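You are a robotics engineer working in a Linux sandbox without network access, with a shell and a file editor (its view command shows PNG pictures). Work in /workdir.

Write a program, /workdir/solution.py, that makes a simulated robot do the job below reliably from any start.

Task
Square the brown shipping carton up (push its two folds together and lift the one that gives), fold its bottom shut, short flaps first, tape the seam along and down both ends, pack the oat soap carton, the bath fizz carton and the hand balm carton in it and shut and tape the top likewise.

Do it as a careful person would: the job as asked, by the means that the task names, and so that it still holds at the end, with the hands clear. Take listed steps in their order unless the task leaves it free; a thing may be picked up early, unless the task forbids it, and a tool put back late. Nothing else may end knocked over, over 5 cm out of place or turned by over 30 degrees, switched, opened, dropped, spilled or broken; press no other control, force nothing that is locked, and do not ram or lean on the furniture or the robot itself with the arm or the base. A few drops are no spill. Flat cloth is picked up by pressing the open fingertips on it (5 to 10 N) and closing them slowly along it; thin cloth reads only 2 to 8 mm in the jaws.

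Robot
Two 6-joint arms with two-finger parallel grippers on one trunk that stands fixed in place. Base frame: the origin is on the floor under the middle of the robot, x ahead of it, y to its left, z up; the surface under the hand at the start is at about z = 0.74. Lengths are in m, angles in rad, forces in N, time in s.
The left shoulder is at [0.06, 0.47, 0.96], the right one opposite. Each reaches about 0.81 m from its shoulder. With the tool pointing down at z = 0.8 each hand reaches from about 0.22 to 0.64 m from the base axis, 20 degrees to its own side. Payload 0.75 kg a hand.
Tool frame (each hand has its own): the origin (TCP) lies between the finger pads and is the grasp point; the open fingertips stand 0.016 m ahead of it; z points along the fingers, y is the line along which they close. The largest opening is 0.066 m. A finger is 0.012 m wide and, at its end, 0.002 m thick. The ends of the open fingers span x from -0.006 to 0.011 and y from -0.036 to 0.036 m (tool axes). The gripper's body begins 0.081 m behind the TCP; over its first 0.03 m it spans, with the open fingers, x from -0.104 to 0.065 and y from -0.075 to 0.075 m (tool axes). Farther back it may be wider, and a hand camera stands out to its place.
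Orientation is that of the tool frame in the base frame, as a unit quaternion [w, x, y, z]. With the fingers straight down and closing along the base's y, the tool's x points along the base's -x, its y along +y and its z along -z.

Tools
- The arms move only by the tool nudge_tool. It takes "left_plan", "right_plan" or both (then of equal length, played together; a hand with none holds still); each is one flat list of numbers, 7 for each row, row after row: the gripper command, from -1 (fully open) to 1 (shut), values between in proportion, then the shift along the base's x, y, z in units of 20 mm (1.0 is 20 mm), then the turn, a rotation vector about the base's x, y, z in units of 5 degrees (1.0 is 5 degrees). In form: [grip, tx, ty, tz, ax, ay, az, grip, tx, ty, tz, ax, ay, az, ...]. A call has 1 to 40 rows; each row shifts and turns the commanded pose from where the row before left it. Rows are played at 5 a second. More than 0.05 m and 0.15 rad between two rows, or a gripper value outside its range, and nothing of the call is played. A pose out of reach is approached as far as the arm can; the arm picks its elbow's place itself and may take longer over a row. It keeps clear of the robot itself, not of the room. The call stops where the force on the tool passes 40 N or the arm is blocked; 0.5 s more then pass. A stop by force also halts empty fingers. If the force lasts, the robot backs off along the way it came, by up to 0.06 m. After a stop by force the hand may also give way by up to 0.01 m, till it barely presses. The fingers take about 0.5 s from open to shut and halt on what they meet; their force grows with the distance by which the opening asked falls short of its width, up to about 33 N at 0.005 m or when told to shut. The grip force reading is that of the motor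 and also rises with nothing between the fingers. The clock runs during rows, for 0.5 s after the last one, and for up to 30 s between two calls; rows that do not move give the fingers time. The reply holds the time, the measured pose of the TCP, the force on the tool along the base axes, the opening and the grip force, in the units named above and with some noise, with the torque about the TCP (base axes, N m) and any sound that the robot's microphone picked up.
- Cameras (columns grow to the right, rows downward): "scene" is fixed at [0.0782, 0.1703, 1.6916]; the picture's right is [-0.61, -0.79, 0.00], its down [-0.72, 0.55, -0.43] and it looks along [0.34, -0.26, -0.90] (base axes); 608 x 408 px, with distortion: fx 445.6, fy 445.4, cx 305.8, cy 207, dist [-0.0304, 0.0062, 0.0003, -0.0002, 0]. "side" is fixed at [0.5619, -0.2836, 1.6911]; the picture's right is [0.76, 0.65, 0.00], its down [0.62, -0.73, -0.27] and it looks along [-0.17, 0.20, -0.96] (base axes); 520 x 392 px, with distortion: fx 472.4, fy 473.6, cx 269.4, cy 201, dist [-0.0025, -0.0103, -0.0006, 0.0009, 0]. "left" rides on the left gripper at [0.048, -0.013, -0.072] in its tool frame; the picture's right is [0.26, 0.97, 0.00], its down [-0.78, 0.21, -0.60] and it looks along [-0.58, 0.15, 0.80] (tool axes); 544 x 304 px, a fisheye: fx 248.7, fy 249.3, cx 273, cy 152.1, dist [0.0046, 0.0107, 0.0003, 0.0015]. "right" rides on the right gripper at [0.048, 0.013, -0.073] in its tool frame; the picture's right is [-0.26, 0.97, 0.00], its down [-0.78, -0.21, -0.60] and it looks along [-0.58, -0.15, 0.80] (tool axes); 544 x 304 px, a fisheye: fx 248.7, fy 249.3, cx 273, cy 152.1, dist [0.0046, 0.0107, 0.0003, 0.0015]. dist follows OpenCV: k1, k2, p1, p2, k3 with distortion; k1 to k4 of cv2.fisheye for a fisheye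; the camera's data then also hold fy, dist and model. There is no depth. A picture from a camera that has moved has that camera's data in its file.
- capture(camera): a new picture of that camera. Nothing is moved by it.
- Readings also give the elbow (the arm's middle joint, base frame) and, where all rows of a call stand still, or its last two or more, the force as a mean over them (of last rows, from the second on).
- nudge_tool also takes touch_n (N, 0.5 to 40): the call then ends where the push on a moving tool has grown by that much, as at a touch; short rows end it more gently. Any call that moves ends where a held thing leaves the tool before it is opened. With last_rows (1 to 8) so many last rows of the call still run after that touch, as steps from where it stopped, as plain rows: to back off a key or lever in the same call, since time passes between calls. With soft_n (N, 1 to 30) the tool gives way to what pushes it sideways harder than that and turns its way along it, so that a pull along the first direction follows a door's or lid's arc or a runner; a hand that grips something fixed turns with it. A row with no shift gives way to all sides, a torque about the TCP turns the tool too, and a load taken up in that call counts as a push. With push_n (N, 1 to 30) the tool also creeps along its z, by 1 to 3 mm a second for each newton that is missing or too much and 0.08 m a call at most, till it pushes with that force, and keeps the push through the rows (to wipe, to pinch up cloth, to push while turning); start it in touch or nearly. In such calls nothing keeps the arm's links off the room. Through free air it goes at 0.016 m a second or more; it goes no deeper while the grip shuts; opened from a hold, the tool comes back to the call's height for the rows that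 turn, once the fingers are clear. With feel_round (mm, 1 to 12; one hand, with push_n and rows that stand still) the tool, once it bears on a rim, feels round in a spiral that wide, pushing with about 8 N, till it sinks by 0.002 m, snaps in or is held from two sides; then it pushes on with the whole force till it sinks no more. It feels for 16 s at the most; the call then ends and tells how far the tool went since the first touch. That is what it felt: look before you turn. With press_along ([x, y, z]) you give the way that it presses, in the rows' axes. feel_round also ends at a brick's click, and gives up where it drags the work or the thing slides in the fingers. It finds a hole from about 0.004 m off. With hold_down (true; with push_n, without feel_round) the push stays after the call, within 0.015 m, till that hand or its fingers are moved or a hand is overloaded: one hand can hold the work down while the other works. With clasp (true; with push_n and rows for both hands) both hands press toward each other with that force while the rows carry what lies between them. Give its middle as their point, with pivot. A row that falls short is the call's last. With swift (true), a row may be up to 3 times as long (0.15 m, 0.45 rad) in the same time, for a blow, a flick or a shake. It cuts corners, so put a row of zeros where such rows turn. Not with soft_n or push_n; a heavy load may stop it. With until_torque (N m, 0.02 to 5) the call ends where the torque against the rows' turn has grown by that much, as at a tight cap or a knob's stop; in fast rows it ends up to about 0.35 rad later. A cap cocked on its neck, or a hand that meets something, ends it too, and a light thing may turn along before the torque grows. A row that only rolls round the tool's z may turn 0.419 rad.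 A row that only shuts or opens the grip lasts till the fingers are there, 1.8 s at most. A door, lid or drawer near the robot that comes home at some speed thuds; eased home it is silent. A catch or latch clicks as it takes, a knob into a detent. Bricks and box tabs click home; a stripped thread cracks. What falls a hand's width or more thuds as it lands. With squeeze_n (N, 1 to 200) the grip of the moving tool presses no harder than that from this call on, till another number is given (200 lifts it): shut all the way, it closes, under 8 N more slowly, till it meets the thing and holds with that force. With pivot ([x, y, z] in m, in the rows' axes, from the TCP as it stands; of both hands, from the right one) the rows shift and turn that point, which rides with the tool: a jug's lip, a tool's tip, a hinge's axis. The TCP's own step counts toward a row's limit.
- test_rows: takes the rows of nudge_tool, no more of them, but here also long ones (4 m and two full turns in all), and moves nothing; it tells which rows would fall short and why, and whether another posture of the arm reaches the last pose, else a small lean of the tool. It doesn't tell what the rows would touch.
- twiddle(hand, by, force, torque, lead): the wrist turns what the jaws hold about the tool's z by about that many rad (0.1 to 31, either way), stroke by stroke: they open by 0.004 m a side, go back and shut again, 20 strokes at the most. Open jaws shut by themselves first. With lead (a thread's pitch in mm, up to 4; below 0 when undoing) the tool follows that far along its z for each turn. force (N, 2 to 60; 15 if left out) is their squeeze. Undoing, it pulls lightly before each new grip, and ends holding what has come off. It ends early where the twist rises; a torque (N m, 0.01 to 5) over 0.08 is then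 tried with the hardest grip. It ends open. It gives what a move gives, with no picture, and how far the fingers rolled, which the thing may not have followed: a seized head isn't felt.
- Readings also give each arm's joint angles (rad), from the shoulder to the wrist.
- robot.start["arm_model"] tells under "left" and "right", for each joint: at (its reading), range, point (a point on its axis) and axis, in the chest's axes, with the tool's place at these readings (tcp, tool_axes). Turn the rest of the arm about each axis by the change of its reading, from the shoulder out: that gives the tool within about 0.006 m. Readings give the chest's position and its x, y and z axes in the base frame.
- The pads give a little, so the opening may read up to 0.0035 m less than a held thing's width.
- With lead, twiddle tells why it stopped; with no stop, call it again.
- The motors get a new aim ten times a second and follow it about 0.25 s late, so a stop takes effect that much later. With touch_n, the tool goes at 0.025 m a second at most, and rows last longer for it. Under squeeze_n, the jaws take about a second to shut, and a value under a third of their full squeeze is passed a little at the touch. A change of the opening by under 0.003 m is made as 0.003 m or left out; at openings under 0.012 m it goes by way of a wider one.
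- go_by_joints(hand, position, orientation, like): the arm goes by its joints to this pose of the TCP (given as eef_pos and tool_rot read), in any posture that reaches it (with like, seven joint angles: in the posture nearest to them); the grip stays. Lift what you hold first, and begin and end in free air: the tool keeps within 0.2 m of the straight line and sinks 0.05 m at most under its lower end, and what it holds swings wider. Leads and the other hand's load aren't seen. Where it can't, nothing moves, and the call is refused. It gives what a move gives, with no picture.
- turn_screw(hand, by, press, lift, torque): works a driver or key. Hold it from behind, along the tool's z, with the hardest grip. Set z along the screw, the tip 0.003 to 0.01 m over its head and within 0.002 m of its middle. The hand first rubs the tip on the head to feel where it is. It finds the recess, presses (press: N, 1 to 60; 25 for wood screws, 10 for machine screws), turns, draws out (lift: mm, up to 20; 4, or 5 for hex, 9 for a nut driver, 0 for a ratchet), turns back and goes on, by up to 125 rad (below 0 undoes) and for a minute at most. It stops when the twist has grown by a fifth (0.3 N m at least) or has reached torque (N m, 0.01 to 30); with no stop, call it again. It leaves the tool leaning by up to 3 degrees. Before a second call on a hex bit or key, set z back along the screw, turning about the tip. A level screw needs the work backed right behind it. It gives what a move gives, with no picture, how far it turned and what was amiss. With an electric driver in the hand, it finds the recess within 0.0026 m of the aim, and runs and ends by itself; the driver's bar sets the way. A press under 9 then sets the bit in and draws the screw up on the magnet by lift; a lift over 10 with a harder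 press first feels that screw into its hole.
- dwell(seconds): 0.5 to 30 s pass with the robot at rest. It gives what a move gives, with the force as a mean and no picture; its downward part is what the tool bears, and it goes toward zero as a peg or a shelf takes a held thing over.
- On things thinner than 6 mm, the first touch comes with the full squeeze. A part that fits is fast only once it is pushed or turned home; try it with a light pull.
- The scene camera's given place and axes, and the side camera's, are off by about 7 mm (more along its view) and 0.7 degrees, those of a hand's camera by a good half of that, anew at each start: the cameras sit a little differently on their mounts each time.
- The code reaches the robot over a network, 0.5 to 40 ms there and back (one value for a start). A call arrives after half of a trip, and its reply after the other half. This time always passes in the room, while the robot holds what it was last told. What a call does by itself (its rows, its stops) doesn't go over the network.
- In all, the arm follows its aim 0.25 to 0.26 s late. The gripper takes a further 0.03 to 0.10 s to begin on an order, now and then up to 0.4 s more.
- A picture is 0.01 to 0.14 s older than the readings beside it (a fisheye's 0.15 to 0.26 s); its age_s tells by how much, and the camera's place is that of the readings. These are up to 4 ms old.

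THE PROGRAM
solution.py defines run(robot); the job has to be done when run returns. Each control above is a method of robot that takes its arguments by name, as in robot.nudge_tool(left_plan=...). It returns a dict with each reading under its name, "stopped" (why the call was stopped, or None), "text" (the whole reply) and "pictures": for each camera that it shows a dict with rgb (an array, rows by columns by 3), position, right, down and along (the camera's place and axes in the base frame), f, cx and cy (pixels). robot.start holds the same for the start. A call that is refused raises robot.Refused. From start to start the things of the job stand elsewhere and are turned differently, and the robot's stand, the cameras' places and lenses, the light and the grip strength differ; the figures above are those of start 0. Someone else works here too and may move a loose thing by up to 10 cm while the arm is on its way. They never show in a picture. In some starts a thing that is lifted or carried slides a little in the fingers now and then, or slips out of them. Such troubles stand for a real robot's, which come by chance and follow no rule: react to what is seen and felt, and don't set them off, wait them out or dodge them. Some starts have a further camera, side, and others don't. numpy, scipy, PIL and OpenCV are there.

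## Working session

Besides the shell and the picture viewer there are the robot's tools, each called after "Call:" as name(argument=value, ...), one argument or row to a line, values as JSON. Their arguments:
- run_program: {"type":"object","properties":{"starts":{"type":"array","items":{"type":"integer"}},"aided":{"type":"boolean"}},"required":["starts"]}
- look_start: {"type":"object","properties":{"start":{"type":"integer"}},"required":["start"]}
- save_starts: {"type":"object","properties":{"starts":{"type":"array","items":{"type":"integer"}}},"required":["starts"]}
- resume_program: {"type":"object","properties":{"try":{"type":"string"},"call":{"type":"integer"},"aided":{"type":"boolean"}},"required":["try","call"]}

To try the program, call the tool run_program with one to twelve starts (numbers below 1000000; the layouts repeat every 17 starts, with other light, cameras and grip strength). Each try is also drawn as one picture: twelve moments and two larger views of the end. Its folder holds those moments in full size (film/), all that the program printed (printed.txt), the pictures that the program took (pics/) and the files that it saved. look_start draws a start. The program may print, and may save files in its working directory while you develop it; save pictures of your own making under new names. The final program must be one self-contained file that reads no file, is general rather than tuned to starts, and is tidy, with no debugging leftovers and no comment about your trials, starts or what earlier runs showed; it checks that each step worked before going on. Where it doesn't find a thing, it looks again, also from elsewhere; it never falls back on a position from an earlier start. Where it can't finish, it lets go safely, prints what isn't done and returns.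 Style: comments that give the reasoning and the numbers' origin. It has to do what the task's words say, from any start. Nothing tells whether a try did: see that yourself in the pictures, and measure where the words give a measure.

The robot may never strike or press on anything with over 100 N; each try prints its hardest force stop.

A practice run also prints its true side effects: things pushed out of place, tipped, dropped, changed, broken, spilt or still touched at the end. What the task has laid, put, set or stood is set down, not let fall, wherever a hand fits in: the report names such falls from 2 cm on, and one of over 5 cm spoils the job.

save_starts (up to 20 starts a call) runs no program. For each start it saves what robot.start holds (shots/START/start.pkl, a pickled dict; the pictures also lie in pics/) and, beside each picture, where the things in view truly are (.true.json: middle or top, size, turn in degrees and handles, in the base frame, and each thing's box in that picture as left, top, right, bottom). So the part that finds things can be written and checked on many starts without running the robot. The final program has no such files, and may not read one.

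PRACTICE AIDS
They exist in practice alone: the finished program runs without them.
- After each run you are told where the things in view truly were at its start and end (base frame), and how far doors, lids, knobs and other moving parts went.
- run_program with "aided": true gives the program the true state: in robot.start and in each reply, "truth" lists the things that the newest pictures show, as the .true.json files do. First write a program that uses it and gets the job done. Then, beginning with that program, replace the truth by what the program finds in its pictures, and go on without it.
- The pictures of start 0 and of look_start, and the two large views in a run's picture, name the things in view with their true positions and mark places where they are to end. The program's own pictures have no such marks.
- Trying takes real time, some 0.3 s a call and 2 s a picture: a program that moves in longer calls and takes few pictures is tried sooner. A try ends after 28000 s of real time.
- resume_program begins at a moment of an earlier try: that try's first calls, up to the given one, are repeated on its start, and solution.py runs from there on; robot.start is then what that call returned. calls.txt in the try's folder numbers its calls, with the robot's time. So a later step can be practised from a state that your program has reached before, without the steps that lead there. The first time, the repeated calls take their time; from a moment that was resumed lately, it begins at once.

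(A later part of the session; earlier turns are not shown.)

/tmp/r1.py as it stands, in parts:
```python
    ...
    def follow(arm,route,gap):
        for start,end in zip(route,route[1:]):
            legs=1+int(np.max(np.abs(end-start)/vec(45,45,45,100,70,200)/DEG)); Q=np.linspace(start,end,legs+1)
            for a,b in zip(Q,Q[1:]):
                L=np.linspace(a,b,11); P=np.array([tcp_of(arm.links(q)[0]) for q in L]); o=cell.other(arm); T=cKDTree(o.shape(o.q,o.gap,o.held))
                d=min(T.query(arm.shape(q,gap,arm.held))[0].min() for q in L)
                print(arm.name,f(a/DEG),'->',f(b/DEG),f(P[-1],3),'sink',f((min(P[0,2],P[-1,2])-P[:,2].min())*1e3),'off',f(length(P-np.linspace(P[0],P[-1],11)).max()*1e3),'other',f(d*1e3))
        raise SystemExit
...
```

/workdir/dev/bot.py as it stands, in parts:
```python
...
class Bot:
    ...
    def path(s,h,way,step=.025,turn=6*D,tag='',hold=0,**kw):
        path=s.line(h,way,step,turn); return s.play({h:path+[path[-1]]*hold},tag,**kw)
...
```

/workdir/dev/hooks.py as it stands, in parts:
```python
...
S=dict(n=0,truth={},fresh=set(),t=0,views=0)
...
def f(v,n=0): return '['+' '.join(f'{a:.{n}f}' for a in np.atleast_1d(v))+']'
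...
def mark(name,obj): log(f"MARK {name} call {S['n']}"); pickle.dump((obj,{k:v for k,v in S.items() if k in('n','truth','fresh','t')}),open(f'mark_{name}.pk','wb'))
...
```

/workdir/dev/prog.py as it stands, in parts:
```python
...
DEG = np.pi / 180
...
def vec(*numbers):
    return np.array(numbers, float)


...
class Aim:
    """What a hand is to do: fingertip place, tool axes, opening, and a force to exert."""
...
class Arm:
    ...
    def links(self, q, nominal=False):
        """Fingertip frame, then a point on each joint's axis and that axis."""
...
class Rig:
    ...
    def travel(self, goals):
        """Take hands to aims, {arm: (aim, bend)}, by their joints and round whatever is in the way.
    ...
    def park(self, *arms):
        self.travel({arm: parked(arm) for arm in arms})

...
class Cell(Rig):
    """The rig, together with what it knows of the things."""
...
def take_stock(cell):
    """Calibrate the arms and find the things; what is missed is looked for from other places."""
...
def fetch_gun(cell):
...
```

```bash
cd /workdir && cat > solution.py <<'E'
import sys; sys.path.insert(0,'/workdir/dev')
from hooks import *
def run(robot):
    cell=Cell(robot); take_stock(cell); cell.park(cell.left); fetch_gun(cell); r=cell.right; mark('gun',cell)
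    def to(*q,direct=True):
        q=vec(*q)*DEG; h=r.links(q)[0]
        try:
            if direct: cell.follow(r,[r.q,q],0)
            else: cell.travel({r:(Aim(h.p,h.R,0),1)})
            o=''
        except Trouble as e: o=str(e)[:50]
        print(f(q/DEG),f(r.q/DEG),f(r.force),f"t{S['t']:.1f}",o)
    to(60,20,60,-40,86,60,direct=False)
    to(89,31,52,-49,86,37); to(93,41,29,-45,101,36); to(78,27,28,-49,113,26)
    to(80,31,52,-49,86,37); to(80,41,29,-45,101,36); to(80,27,29,-45,101,36)
    to(80,31,52,-49,86,37); to(80,52,38,-45,101,36); to(80,38,38,-45,101,36)
    to(80,31,52,-49,86,37); to(80,45,55,-45,101,36); to(80,31,55,-45,101,36)
    to(80,31,52,-49,86,37); to(80,55,25,-45,101,36); to(80,50,25,-45,101,36); to(80,45,25,-45,101,36); to(80,40,25,-45,101,36)
E
```

```text
(no output)
```

Call:
run_program(
  starts=[0],
)

```text
start 0: the program ran to its end; ended at 130 s after 113 calls; force stops 1, the hardest at 40 N; side effects: ct gun is still touched; picture: runs/066_start0/film.png
truly, at the start (base frame, m): brown shipping carton middle [0.375, -0.056, 0.742], turned -86.0 degrees; oat soap carton middle [0.446, 0.166, 0.764], turned 67.0 degrees; brown shipping carton inside top [0.331, -0.059, 0.818], turned -86.0 degrees; bath fizz carton middle [0.377, 0.212, 0.768], turned 67.0 degrees; hand balm carton middle [0.301, 0.239, 0.765], turned 67.0 degrees; green work board middle [0.377, 0.207, 0.744], turned 67.0 degrees; brown shipping carton left wall middle [0.373, -0.021, 0.748], turned to 2.0 degrees (shut 90.0, open 0.0); brown shipping carton left bottom flap middle [0.288, -0.027, 0.748], turned to 0.0 degrees (shut 90.0, open 0.0); brown shipping carton left top flap middle [0.458, -0.015, 0.748], turned to 0.0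 degrees (shut 90.0, open 0.0); brown shipping carton front bottom flap middle [0.287, -0.062, 0.742], turned to 0.0 degrees (shut 90.0, open 0.0); brown shipping carton back bottom flap middle [0.297, -0.212, 0.751], turned to 0.0 degrees (shut 90.0, open 0.0); brown shipping carton front top flap middle [0.464, -0.05, 0.742], turned to 0.0 degrees (shut 90.0, open 0.0); brown shipping carton back wall middle [0.386, -0.206, 0.751], turned to 178.0 degrees (shut 90.0, open 0.0); brown shipping carton back top flap middle [0.475, -0.199, 0.751], turned to 0.0 degrees (shut 90.0, open 0.0)
truly, at the end (base frame, m): brown shipping carton middle [0.375, -0.056, 0.742], turned -86.0 degrees; oat soap carton middle [0.446, 0.166, 0.764], turned 67.0 degrees; brown shipping carton inside top [0.331, -0.059, 0.818], turned -86.0 degrees; bath fizz carton middle [0.377, 0.212, 0.768], turned 67.0 degrees; hand balm carton middle [0.301, 0.239, 0.765], turned 67.0 degrees; red tape gun middle [0.294, 0.013, 0.965], turned -80.0 degrees; brown shipping carton left bottom flap middle [0.288, -0.027, 0.748], turned to 0.0 degrees (shut 90.0, open 0.0); brown shipping carton left wall middle [0.373, -0.021, 0.748], turned to 2.0 degrees (shut 90.0, open 0.0); brown shipping carton front bottom flap middle [0.287, -0.062, 0.742], turned to 0.0 degrees (shut 90.0, open 0.0); green work board middle [0.377, 0.207, 0.744], turned 67.0 degrees; brown shipping carton left top flap middle [0.458, -0.015, 0.748], turned to 0.0 degrees (shut 90.0, open 0.0); brown shipping carton front top flap middle [0.464, -0.05, 0.742], turned to 0.0 degrees (shut 90.0, open 0.0); brown shipping carton back bottom flap middle [0.297, -0.212, 0.751], turned to 0.0 degrees (shut 90.0, open 0.0); brown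 shipping carton back wall middle [0.386, -0.206, 0.751], turned to 178.0 degrees (shut 90.0, open 0.0); brown shipping carton back top flap middle [0.475, -0.199, 0.751], turned to 0.0 degrees (shut 90.0, open 0.0)
truly, parts that move: brown shipping carton left wall turns from 90 (shut) to 0 (open) degrees: 2 at the start, 2 to 2 on the way, 2 at the end; brown shipping carton left bottom flap turns from 90 (shut) to 0 (open) degrees: 0 at the start, 0 to 0 on the way, 0 at the end; brown shipping carton left top flap turns from 90 (shut) to 0 (open) degrees: 0 at the start, 0 to 0 on the way, 0 at the end; brown shipping carton front bottom flap turns from 90 (shut) to 0 (open) degrees: 0 at the start, 0 to 0 on the way, 0 at the end; brown shipping carton back bottom flap turns from 90 (shut) to 0 (open) degrees: 0 at the start, 0 to 0 on the way, 0 at the end; brown shipping carton front top flap turns from 90 (shut) to 0 (open) degrees: 0 at the start, 0 to 0 on the way, 0 at the end; brown shipping carton back wall turns from 90 (shut) to 0 (open) degrees: 178 at the start, 178 to 178 on the way, 178 at the end; brown shipping carton back top flap turns from 90 (shut) to 0 (open) degrees: 0 at the start, 0 to 0 on the way, 0 at the end
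[60 20 60 -40 86 60] [60 20 60 -40 86 60] [-2 -4 -5] t110.6 
[89 31 52 -49 86 37] [90 30 52 -49 86 38] [0 -4 -5] t111.9 
[93 41 29 -45 101 36] [93 40 30 -45 101 36] [1 -6 -7] t113.1 
[78 27 28 -49 113 26] [79 40 29 -48 112 28] [-0 -3 -5] t114.3 stopped (right hand): the arm was blocked; the com
[80 31 52 -49 86 37] [80 32 51 -49 86 37] [1 7 -3] t115.5 
[80 41 29 -45 101 36] [80 40 29 -45 101 36] [0 -6 -7] t116.7 
[80 27 29 -45 101 36] [80 39 30 -44 101 37] [0 4 -2] t118.0 stopped (right hand): the arm was blocked; the com
[80 31 52 -49 86 37] [80 32 52 -49 86 37] [1 7 -2] t119.1 
[80 52 38 -45 101 36] [80 51 38 -45 101 36] [-1 -7 -4] t120.3 
[80 38 38 -45 101 36] [80 51 39 -44 101 37] [0 2 -4] t121.5 stopped (right hand): the arm was blocked; the com
[80 31 52 -49 86 37] [80 49 50 -48 89 38] [0 -2 -3] t122.8 stopped (right hand): the force on the tool passed
[80 45 55 -45 101 36] [80 45 55 -45 101 36] [1 6 -4] t123.7 
[80 31 55 -45 101 36] [80 31 55 -45 101 36] [0 2 -4] t124.7 
[80 31 52 -49 86 37] [80 31 52 -49 86 37] [0 0 -6] t125.7 
[80 55 25 -45 101 36] [80 54 26 -45 101 36] [-2 -5 -6] t127.0 
[80 50 25 -45 101 36] [80 54 25 -45 101 36] [2 12 -6] t127.8 
[80 45 25 -45 101 36] [80 54 26 -44 101 37] [2 4 -3] t128.8 stopped (right hand): the arm was blocked; the com
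[80 40 25 -45 101 36] [80 53 26 -44 101 38] [-1 -3 -5] t130.1 stopped (right hand): the arm was blocked; the com
```

```bash
cd /workdir; ls; ls src dev; wc -l src/*
```

```text
build.py
dev
fm
lg
mont.py
pics
runs
shots
solution.py
src
st
start0
t0.py
t1.py
v
vv
dev:
__pycache__
bot.py
cal.py
cal8.npy
calT8.npy
chk.py
col.py
drv.py
dry.py
ed.py
edge.py
fitm.py
fitm2.py
gun.py
hooks.py
kin.py
lay.py
lay2.py
layouts.pk
ld.py
opt1.py
prog.py
proto.py
s1.py
sfm.py
sim.py
sites.py
sv.py
tapes.py
tapes2.py
tcal.py
tg.py
vis.py

src:
10_geometry.py
20_arm.py
30_camera.py
40_vision.py
50_things.py
55_cell.py
60_moving.py
62_squaring.py
64_flaps.py
66_taping.py
68_packing.py
80_job.py
   137 src/10_geometry.py
   416 src/20_arm.py
   170 src/30_camera.py
   179 src/40_vision.py
   195 src/50_things.py
   205 src/55_cell.py
   111 src/60_moving.py
   139 src/62_squaring.py
   112 src/64_flaps.py
   215 src/66_taping.py
   156 src/68_packing.py
    91 src/80_job.py
  2126 total
```

```bash
cd /workdir; cat src/00* 2>/dev/null; cat src/10_geometry.py src/20_arm.py
```

```text
import itertools
import re
from collections import Counter
from dataclasses import dataclass, field, replace
from functools import partial

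import cv2
import numpy as np
from scipy.ndimage import gaussian_filter, maximum_filter
from scipy.spatial import cKDTree
from scipy.spatial.transform import Rotation

# ======================================================================================
# Geometry. Lengths are in metres, angles in radians, forces in newtons.
# ======================================================================================

DEG = np.pi / 180
X, Y, Z = np.eye(3)
TABLE = 0.74  # the calibration is shifted so that the table top lies exactly here


class Trouble(Exception):
    """A step did not work; the text says what was seen or felt."""


def vec(*numbers):
    return np.array(numbers, float)


def length(v):
    return np.linalg.norm(v, axis=-1)


def unit(v):
    return v / length(v)[..., None]


def wrapped(angle, period=2 * np.pi):
    return (angle + period / 2) % period - period / 2


def turned(rotation_vector):
    return Rotation.from_rotvec(rotation_vector).as_matrix()


def turn_of(R):
    return Rotation.from_matrix(R).as_rotvec()


def turn_about(k, angle):
    """The turn about axis k, for one angle or an array of them."""
    R = np.zeros(np.shape(angle) + (3, 3))
    R[..., k, k], R[..., k - 1, k - 2], R[..., k - 2, k - 1] = 1, np.sin(angle), -np.sin(angle)
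    R[..., k - 1, k - 1] = R[..., k - 2, k - 2] = np.cos(angle)
    return R


Rx, Ry, Rz = (partial(turn_about, k) for k in range(3))


def axes_from(z, x):
    """Axes with the given z, and x as near to the given one as can be."""
    z = unit(z)
    x = unit(x - z * (x @ z))
    return np.column_stack([x, np.cross(z, x), z])


DOWN = axes_from(-Z, -X)


def slanted(heading, slant, spin=0.0):
    """Tool axes for fingers that slant from straight down toward `heading` (degrees).

    Without spin the fingers close along a level line; at 90 degrees, in the upright plane.
    """
    return Rz(heading * DEG) @ Ry(-slant * DEG) @ DOWN @ Rz(spin * DEG)


@dataclass(frozen=True)
class Frame:
    """A place and three axes. Called with local coordinates, it gives the point."""

    p: np.ndarray
    R: np.ndarray

    def __call__(self, *local):
        return self.p + self.R @ local

    def __matmul__(self, other):
        return Frame(self(*other.p), self.R @ other.R)

    def inverse(self):
        return Frame(-self.R.T @ self.p, self.R.T)

    def local(self, points):
        return (points - self.p) @ self.R

    def world(self, points):
        return points @ self.R.T + self.p

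    @property
    def yaw(self):
        return np.arctan2(self.R[1, 0], self.R[0, 0])


def on_table(x, y, yaw, height=0.0):
    return Frame(vec(x, y, TABLE + height), Rz(yaw))


BASE = Frame(np.zeros(3), np.eye(3))


class Block:
    """A cuboid between two corners that are given in a frame."""

    def __init__(self, low, high, frame=BASE):
        self.half = np.subtract(high, low) / 2
        self.frame = Frame(frame(*(low + self.half)), frame.R)

    def distance(self, points):
        """From each point to the surface; below zero inside."""
        d = np.abs(self.frame.local(points)) - self.half
        return length(np.maximum(d, 0)) + np.minimum(d.max(-1), 0)

    def skin(self, spacing=0.016):
        """Points all over the surface."""
        ticks = [np.linspace(-1, 1, int(2 * h / spacing) + 2) for h in self.half]
        grid = np.array(list(itertools.product(*ticks)))
        return self.frame.world(grid[np.abs(grid).max(1) == 1] * self.half)


def clearance(points, blocks):
    """The least distance of the points from the blocks; exact only under 0.05 m."""
    low, high = points.min(0), points.max(0)
    middle, radius = (low + high) / 2, length(high - low) / 2
    near = [b for b in blocks if b.distance(middle) < radius + 0.05]
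    return min([0.05] + [b.distance(points).min() for b in near])
# ======================================================================================
# The arms
# ======================================================================================

# Link lengths and joint ranges are those of robot.start["arm_model"]. The reading's third
# joint is fixed at zero and left out. All poses in this program are of the fingertips.
UPPER_ARM = vec(0.0595, 0, 0.3)
FOREARM, WRIST_TO_TIP, TCP_TO_TIP = 0.3, 0.216, 0.016
CRANK = np.arctan2(UPPER_ARM[0], UPPER_ARM[2])
LOWEST = vec(-3.054, -1.815, CRANK + 10 * DEG, -3.054, -1.833, -3.054)  # elbow never straight
HIGHEST = vec(3.054, 1.222, 3.107, 3.054, 2.199, 3.054)
SWING = vec(0.5, 0.5, 0.4, 0.2, 0.2, 0.12)  # about how far the hand moves for each joint's radian
WIDEST = 0.066

# The joints act as springs with dry friction. STIFFNESS (N m per rad) is the force reading
# over the joints' lag; DRAG is the lag that is left after a move in free air.
STIFFNESS = vec(68, 220, 260, 54, 86, 13)
DRAG = vec(0.2, 0.5, 0.4, 0.1, 0.2, 0.1) * DEG
SAG = 8.0  # the arms also droop as if this weight hung from the wrist

# The right gripper, measured in pictures, in mm from the fingertips along the tool's axes.
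# The left one is its mirror image.
GRIPPER = np.vstack([Block(vec(*low) / 1000, vec(*high) / 1000).skin() for low, high in (
    ((-35, -75, -118), (30, 75, -97)),     # finger rail
    ((30, 0, -114), (65, 28, -78)),        # hand camera
    ((-42, -25, -151), (20, 25, -116)),    # motor
    ((-122, -28, -154), (-40, 28, -114)),  # bracket with a second, larger camera
    ((-30, -36, -231), (30, 36, -151)))])  # wrist
# One finger: a chisel of 12 x 2 mm that swells to 56 x 26 mm over its first 54 mm.
FINGER = np.array([(side * (0.006 + 0.022 * swell), back * (0.002 + 0.024 * swell), -depth)
                   for depth in np.arange(0, 0.098, 0.009)
                   for swell in [min(1, depth / 0.054)]
                   for side in (-1, 0, 1) for back in (0, 1)])
SLEEVE = 0.028 * Rz(np.arange(8) * np.pi / 4) @ X  # a ring round the forearm

# Where the hand cameras nominally sit, in the same axes (from the cameras' own data).
MOUNT = {"left": Frame(vec(0.048, -0.013, -0.089), turned([-0.544, -0.419, 1.264])),
         "right": Frame(vec(0.048, 0.013, -0.089), turned([-0.448, -0.583, 1.760]))}


@dataclass(frozen=True)
class Aim:
    """What a hand is to do: fingertip place, tool axes, opening, and a force to exert."""

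    tip: np.ndarray
    R: np.ndarray
    gap: float = 0.0
    push: np.ndarray = field(default_factory=lambda: np.zeros(3))

    def but(self, **changes):
        return replace(self, **changes)

    def shifted(self, step):
        return replace(self, tip=self.tip + step)

    def toward(self, other, part):
        return Aim(self.tip + part * (other.tip - self.tip),
                   turned(part * turn_of(other.R @ self.R.T)) @ self.R,
                   self.gap + part * (other.gap - self.gap),
                   self.push + part * (other.push - self.push))

    def within(self, frame, swivel=0.0, spin=0.0):
        """This aim was given in `frame`; the same in the base frame. The hand may also be
        turned (degrees) about the upright through its tips, and about its own axis."""
        R = Rz(swivel * DEG) @ self.R @ Rz(spin * DEG) if swivel or spin else self.R
        return Aim(frame(*self.tip), frame.R @ R, self.gap, frame.R @ self.push)


class Arm:
    """One arm: its kinematics, its calibration, its last readings and its last order."""

    def __init__(self, name):
        self.name = name
        self.side = 1 if name == "right" else -1  # also the end of the carton that it works at
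        self.shoulder = vec(0.06, -0.47 * self.side, 0.96)
        # Six joint offsets, the camera's shift and turn on its mount, the base's shift.
        self.errors = np.zeros(15)
        self.slack = np.zeros(6)    # -1 to 1: which way each joint's friction last resisted
        self.bias = np.zeros(6)     # correction of place and turn, found by `Rig.trim`
        self.contact = np.zeros(3)  # the point that does the work, in the tool's axes
        self.load = None            # (middle in the tool's axes, weight) of a held thing
        self.held = None            # points on it, in the tool's axes
        self.cargo = None           # its name
        self.put_back = None        # a function that takes it back to where it lay
        self.aim = self.wanted = self.ordered = None
        self.angles = self.residue = self.force = self.gap = None

    # ---- kinematics

    def links(self, q, nominal=False):
        """Fingertip frame, then a point on each joint's axis and that axis."""
        shoulder = self.shoulder if nominal else self.shoulder + self.errors[12:]
        upper = Rz(self.side * q[0]) @ Ry(q[1])
        fore = upper @ Ry(q[2])
        rolled = fore @ Rz(self.side * q[3])
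        R = rolled @ Ry(q[4]) @ Rz(self.side * q[5])
        elbow = shoulder + upper @ UPPER_ARM
        wrist = elbow + FOREARM * fore[:, 2]
        points = np.array([shoulder, shoulder, elbow, elbow, wrist, wrist])
        axes = np.array([self.side * Z, upper[:, 1], upper[:, 1], self.side * fore[:, 2],
                         rolled[:, 1], self.side * R[:, 2]])
        return Frame(wrist + WRIST_TO_TIP * R[:, 2], R), points, axes

    def jacobian(self, q, point):
        _, points, axes = self.links(q)
        return np.vstack([np.cross(axes, point - points).T, axes.T])

    def solve(self, tip, R, bend=1):
        """Joint angles for one pose or many. `bend` is the sign of the wrist's bend."""
        x, y, z = np.moveaxis(tip - WRIST_TO_TIP * R[..., 2] - self.shoulder - self.errors[12:], -1, 0)
        upper, out = length(UPPER_ARM), np.hypot(x, y)
        cosine = (out ** 2 + z ** 2 - upper ** 2 - FOREARM ** 2) / (2 * upper * FOREARM)
        elbow = np.arccos(np.clip(cosine, -1, 1))
        waist = np.arctan2(y, x)
        lift = np.arctan2(out, z) - np.arctan2(FOREARM * np.sin(elbow), upper + FOREARM * np.cos(elbow))
        M = Ry(-lift - elbow) @ Rz(-waist) @ R
        return np.stack([self.side * waist, lift - CRANK, elbow + CRANK,
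                         self.side * np.arctan2(bend * M[..., 1, 2], bend * M[..., 0, 2]),
                         bend * np.arccos(np.clip(M[..., 2, 2], -1, 1)),
                         self.side * np.arctan2(bend * M[..., 2, 1], -bend * M[..., 2, 0])], -1)

    def room(self, q):
        """The least angle left to a joint's end, or to a straight wrist (which is singular)."""
        read = q - self.errors[:6]
        return min(np.min(read - LOWEST), np.min(HIGHEST - read), np.min(np.abs(read[..., 4])))

    def best_bend(self, aims):
        """The room along a path, and the bend that gives it. A joint that jumps has none."""
        tips, turns = np.array([a.tip for a in aims]), np.array([a.R for a in aims])
        paths = {bend: self.solve(tips, turns, bend) for bend in (1, -1)}
        return max((-1 if (np.abs(np.diff(q, axis=0)) > np.pi / 2).any() else self.room(q), bend)
                   for bend, q in paths.items())

    def shape(self, q, gap, held, bare=0.0):
        """Points on forearm, gripper and what it holds, without the fingers' first `bare` m."""
        hand, (_, _, elbow, _, wrist, _), axes = self.links(q)
        finger = FINGER[FINGER[:, 2] <= -bare] + gap / 2 * Y
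        own = [GRIPPER * (1, self.side, 1), finger, finger * (1, -1, 1)]
        if held is not None:
            own.append(held)
        ring = SLEEVE @ axes_from(axes[3], axes[2]).T
        forearm = np.linspace(elbow, wrist, 12)[:, None] + ring
        return np.vstack([hand.world(np.vstack(own)), forearm.reshape(-1, 3)])

    # ---- readings

    def take(self, reply):
        self.angles = np.delete(reply[self.name + "_joint angles"], 2)
        tcp = self.links(self.angles, nominal=True)[0](0, 0, -TCP_TO_TIP)
        self.residue = reply[self.name + "_eef_pos"] - tcp  # the place is read more finely
        self.force = np.array(reply[self.name + "_wrist_force"])
        self.gap = reply[self.name + "_width"]

    @property
    def q(self):
        return self.angles + self.errors[:6]

    @property
    def frame(self):
        hand = self.links(self.q)[0]
        return Frame(hand.p + self.residue, hand.R)

    @property
    def tip(self):
        return self.frame.p

    @property
    def bend(self):
        return 1 if self.wanted[4] >= 0 else -1

    @property
    def miss(self):
        """How far the working point and the tool's turn are from the aim."""
        place = Frame(self.aim.tip, self.aim.R)(*self.contact) - self.frame(*self.contact)
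        return np.r_[place, turn_of(self.aim.R @ self.frame.R.T)]

    @property
    def busy(self):
        return self.aim.push.any()

    def accept_pose(self):
        """After a stop, the robot's order is the pose that the arm has reached."""
        self.aim = Aim(self.tip, self.frame.R, self.aim.gap if self.aim else min(self.gap, WIDEST))
        self.wanted, self.ordered = self.q, self.links(self.angles, nominal=True)[0]
        self.bias, self.slack = np.zeros(6), np.zeros(6)

    def forget_held(self):
        self.contact = np.zeros(3)
        self.load = self.held = self.cargo = self.put_back = None

    # ---- orders

    def order(self, aim, bend=None):
        """The joint angles and the pose to ask for, so that the true hand does `aim`."""
        R = turned(self.bias[3:]) @ aim.R
        tip = aim.tip + self.bias[:3] + (aim.R - R) @ self.contact
        q = min((self.solve(tip, R, b) for b in ([bend] if bend else [1, -1])),
                key=lambda option: np.abs(option - self.wanted).sum())
        # A force comes from winding the joints' springs up by its torque. The robot takes a
        # lag of 0.13 rad for a blocked arm.
        forces = [(self.contact, aim.push), (-WRIST_TO_TIP * Z, SAG * Z)]
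        if self.load:
            forces.append((self.load[0], self.load[1] * Z))
        torque = sum(force @ self.jacobian(q, tip + R @ point)[:3] for point, force in forces)
        q = q + np.clip(torque / STIFFNESS, -0.105, 0.105)
        # Friction changes sides within the first quarter of a degree of a joint's move.
        self.slack = np.clip(self.slack + (q - self.wanted) / (0.25 * DEG), -1, 1)
        self.aim, self.wanted = aim, q
        angles = q - self.errors[:6] + self.slack * DRAG
        self.ordered = self.links(angles, nominal=True)[0]
        return angles, self.ordered


def listed(way):
    return way if isinstance(way, list) else [way]


def tcp_of(frame):
    return frame(0, 0, -TCP_TO_TIP)


def parked(arm):
    """High up and out at the side, where a hand is in nobody's way; and the wrist's bend there."""
    return Aim(vec(0.3, -0.45 * arm.side, 1.03), DOWN, arm.aim.gap), 1


class Rig:
    """Both arms, and the blocks that they have to keep clear of."""

    def __init__(self, robot):
        self.robot = robot
        self.left, self.right = self.arms = Arm("left"), Arm("right")
        self.sounds = ""
        self.random = np.random.default_rng(0)
        # The robot's platform overhangs the table, 0.1 m higher, up to x = 0.183.
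        self.things = {"table": [Block((0, -1, 0.5), (1.2, 1, TABLE))],
                       "platform": [Block((-0.25, -0.65, 0.77), (0.186, 0.65, 0.842))]}
        for arm in self.arms:
            arm.take(robot.start)
            arm.accept_pose()

    def blocks(self, *without):
        return [b for name, blocks in self.things.items() if name not in without for b in blocks]

    def other(self, arm):
        return self.left if arm is self.right else self.right

    def call(self, control, **arguments):
        try:
            reply = getattr(self.robot, control)(**arguments)
        except self.robot.Refused as why:
            for arm in self.arms:
                arm.accept_pose()
            raise Trouble(f"the robot refused a move: {why}") from None
        self.sounds += "".join(line for line in reply["text"].split("\n") if "heard" in line)
        for arm in self.arms if "left_eef_pos" in reply else ():
            arm.take(reply)
            ordered = arm.name + "_plan" in arguments or arguments.get("hand") == arm.name
            if ordered and (reply["stopped"] or f"{arm.name} hand out of reach" in reply["text"]):
                arm.accept_pose()
        for arm in self.arms:
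            # Nothing that is carried is under 19 mm thick.
            if arm.held is not None and (arm.gap < 0.012 or f"({arm.name} hand): the held thing" in (reply["stopped"] or "")):
                name, points = arm.cargo, arm.frame.world(arm.held)
                self.things[name] = [Block(vec(*points.min(0)[:2], TABLE), vec(*points.max(0)[:2], TABLE + 0.06))]
                arm.forget_held()
                raise Trouble(f"the {name} slipped out of the {arm.name} hand")
        return reply

    def move(self, ways, step=0.02, turn=5 * DEG, rest=1, **options):
        """Lead one hand or both through aims, {arm: aim or list of aims}, in straight lines.

        A row takes 0.2 s, so `step` and `turn` set the speed; `rest` rows stand still at the end.
        """
        ways = {arm: [arm.aim] + listed(way) for arm, way in ways.items()}
        rows = []
        for legs in zip(*(zip(way, way[1:]) for way in ways.values())):
            count = 1 + int(max(max(length(b.tip - a.tip) / step, length(turn_of(b.R @ a.R.T)) / turn,
                                    length(b.push - a.push) / 3) for a, b in legs) - 1e-6)
            rows += [[a.toward(b, (k + 1) / count) for a, b in legs] for k in range(count)]
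        rows += rows[-1:] * rest
        while rows:
            plans, sent = {arm: [] for arm in ways}, []
            while rows and len(sent) < 34:  # a call takes 40 rows at the most
                sent += self.add_row(plans, rows[0]) * [rows.pop(0)]
            stopped = self.call("nudge_tool", **{a.name + "_plan": p for a, p in plans.items()}, **options)["stopped"]
            if stopped:
                # The robot also stops when a flap that was only pinched leaves the fingers.
                if "held thing" not in stopped:
                    raise Trouble(stopped)
                row = re.search(r"row (\d+)", stopped)
                rows[:0] = sent[int(row[1]):] if row else []

    @staticmethod
    def add_row(plans, aims):
        """Add a row for each hand, in nudge_tool's units. Returns into how many it had to be cut."""
        steps = []
        for arm, aim in zip(plans, aims):
            before = arm.ordered
            after = arm.order(aim)[1]
            steps.append((tcp_of(after) - tcp_of(before), turn_of(after.R @ before.R.T)))
        count = 1 + int(max(max(length(shift) / 0.045, length(turn) / 0.14) for shift, turn in steps))
        for plan, aim, (shift, turn) in zip(plans.values(), aims, steps):
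            grip = np.clip(1 - 2 * aim.gap / WIDEST, -1, 1)
            plan += [float(n) for n in (grip, *shift / count / 0.02, *turn / count / (5 * DEG))] * count
        return count

    def trim(self, *arms, tries=2, within=0.0015, only=None):
        """Correct the orders by what the hands still miss; along one direction if `only`."""
        for _ in range(tries):
            todo = []
            for arm in arms:
                miss = arm.miss if only is None else np.r_[only * (arm.miss[:3] @ only), 0, 0, 0]
                if length(miss[:3]) > 0.025:
                    raise Trouble(f"something holds the {arm.name} hand back")
                if length(miss[:3]) > within or length(miss[3:]) > 1 * DEG:
                    arm.bias = arm.bias + miss
                    todo.append(arm)
            if not todo:
                return
            self.move({arm: arm.aim for arm in todo}, rest=2)

    def bear(self, arm, normal):
        """In contact the surface decides where the tips are. Move the order along its normal
        to there, so that the hand presses with just the force of its aim."""
        for _ in range(3):
            if abs(arm.miss[:3] @ normal) > 0.012:
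                raise Trouble(f"the {arm.name} hand does not bear on what it should")
            beyond = -(arm.miss + arm.bias)[:3] @ normal
            if abs(beyond) > 0.0007:
                arm.bias = arm.bias + np.r_[beyond * normal, 0, 0, 0]
                self.move({arm: arm.aim}, rest=2)

    def grip(self, arm, gap, **options):
        self.move({arm: arm.aim.but(gap=gap)}, rest=2, **options)

    # ---- moves through free air

    def travel(self, goals):
        """Take hands to aims, {arm: (aim, bend)}, by their joints and round whatever is in the way.

        The hand with the easier way goes first. If there is none, a free hand makes room.
        """
        waiting = dict(goals)
        free = [arm for arm in self.arms if not arm.busy]
        while waiting:
            routes = ((arm, self.route(arm, *goal, attempts)) for attempts in (0, 40, 400) for arm, goal in waiting.items())
            arm, route = next(((arm, route) for arm, route in routes if route), (None, None))
            if route:
                self.follow(arm, route, waiting.pop(arm)[0].gap)
            else:
                arm = next((arm for arm in free if self.other(arm) in waiting), None)
                route = arm and self.route(arm, *parked(arm), 400)
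                if not route:
                    raise Trouble("the hands find no free way")
                self.follow(arm, route, arm.aim.gap)
            free = [other for other in free if other is not arm]

    def park(self, *arms):
        self.travel({arm: parked(arm) for arm in arms})

    def follow(self, arm, route, gap):
        if abs(gap - arm.aim.gap) > 0.002:
            self.move({arm: arm.aim.but(gap=gap)}, rest=0)
        arm.bias = np.zeros(6)
        for start, end in zip(route, route[1:]):
            # Short legs keep go_by_joints on the line in joint space that was checked.
            legs = 1 + int(np.max(np.abs(end - start) / vec(45, 45, 45, 100, 70, 200) / DEG))
            for q in np.linspace(start, end, legs + 1)[1:]:
                hand = arm.links(q)[0]
                angles, ordered = arm.order(Aim(hand.p, hand.R, gap), 1 if q[4] >= 0 else -1)
                reply = self.call("go_by_joints", hand=arm.name, position=tcp_of(ordered).tolist(),
                                  orientation=np.roll(Rotation.from_matrix(ordered.R).as_quat(), 1).tolist(),
                                  like=np.insert(angles, 2, 0).tolist())
                if reply["stopped"]:
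                    raise Trouble(reply["stopped"])

    def route(self, arm, aim, bend, attempts):
        """Joint angles from here to an aim: straight if that is free, else over random stations."""
        blocks, other = self.blocks(), self.other(arm)
        neighbour = cKDTree(other.shape(other.q, other.gap, other.held))

        def distances(q):
            points = arm.shape(q, aim.gap, arm.held)
            return clearance(points, blocks), neighbour.query(points, distance_upper_bound=0.05)[0].min()

        start, goal = arm.solve(arm.aim.tip, arm.aim.R, arm.bend), arm.solve(aim.tip, aim.R, bend)
        if arm.room(goal) <= 0 or distances(goal)[1] < 0.015:
            return None
        ends = [(q, min(distances(q)) - 0.003) for q in (start, goal)]

        def passable(a, b):
            # 25 mm of room, but less near an end that has less itself.
            line = np.linspace(a, b, 3 + int(np.abs(b - a) @ SWING / 0.025))
            return all(min(distances(q)) >= min([0.025] + [room + 0.03 * np.abs(q - end).max() for end, room in ends])
                       for q in self.random.permutation(line))

        def station(near, scatter):
            hand = arm.links(near)[0]
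            q = arm.solve(hand.p + self.random.uniform(0.03, 0.2) * Z, hand.R, 1 if near[4] >= 0 else -1)
            return q + scatter * self.random.normal(size=6) * vec(0.3, 0.2, 0.2, 0.4, 0.3, 0.4)

        if passable(start, goal):
            return [start, goal]
        trees = [[start]], [[goal]]
        for attempt in range(attempts):
            grown, facing = trees[attempt % 2], trees[1 - attempt % 2]
            branch = grown[self.random.integers(len(grown))]
            q = station(branch[-1], min(1.5, attempt / 40))
            x, _, z = arm.links(q)[0].p  # only over the table is the room known
            if len(branch) < 3 and x > 0.14 and z < 1.35 and arm.room(q) > 3 * DEG and passable(branch[-1], q):
                grown.append(branch + [q])
                for match in sorted(facing, key=len)[:8]:
                    if passable(q, match[-1]):
                        return (branch + [q] + match[::-1])[::1 if attempt % 2 == 0 else -1]
        return None
```

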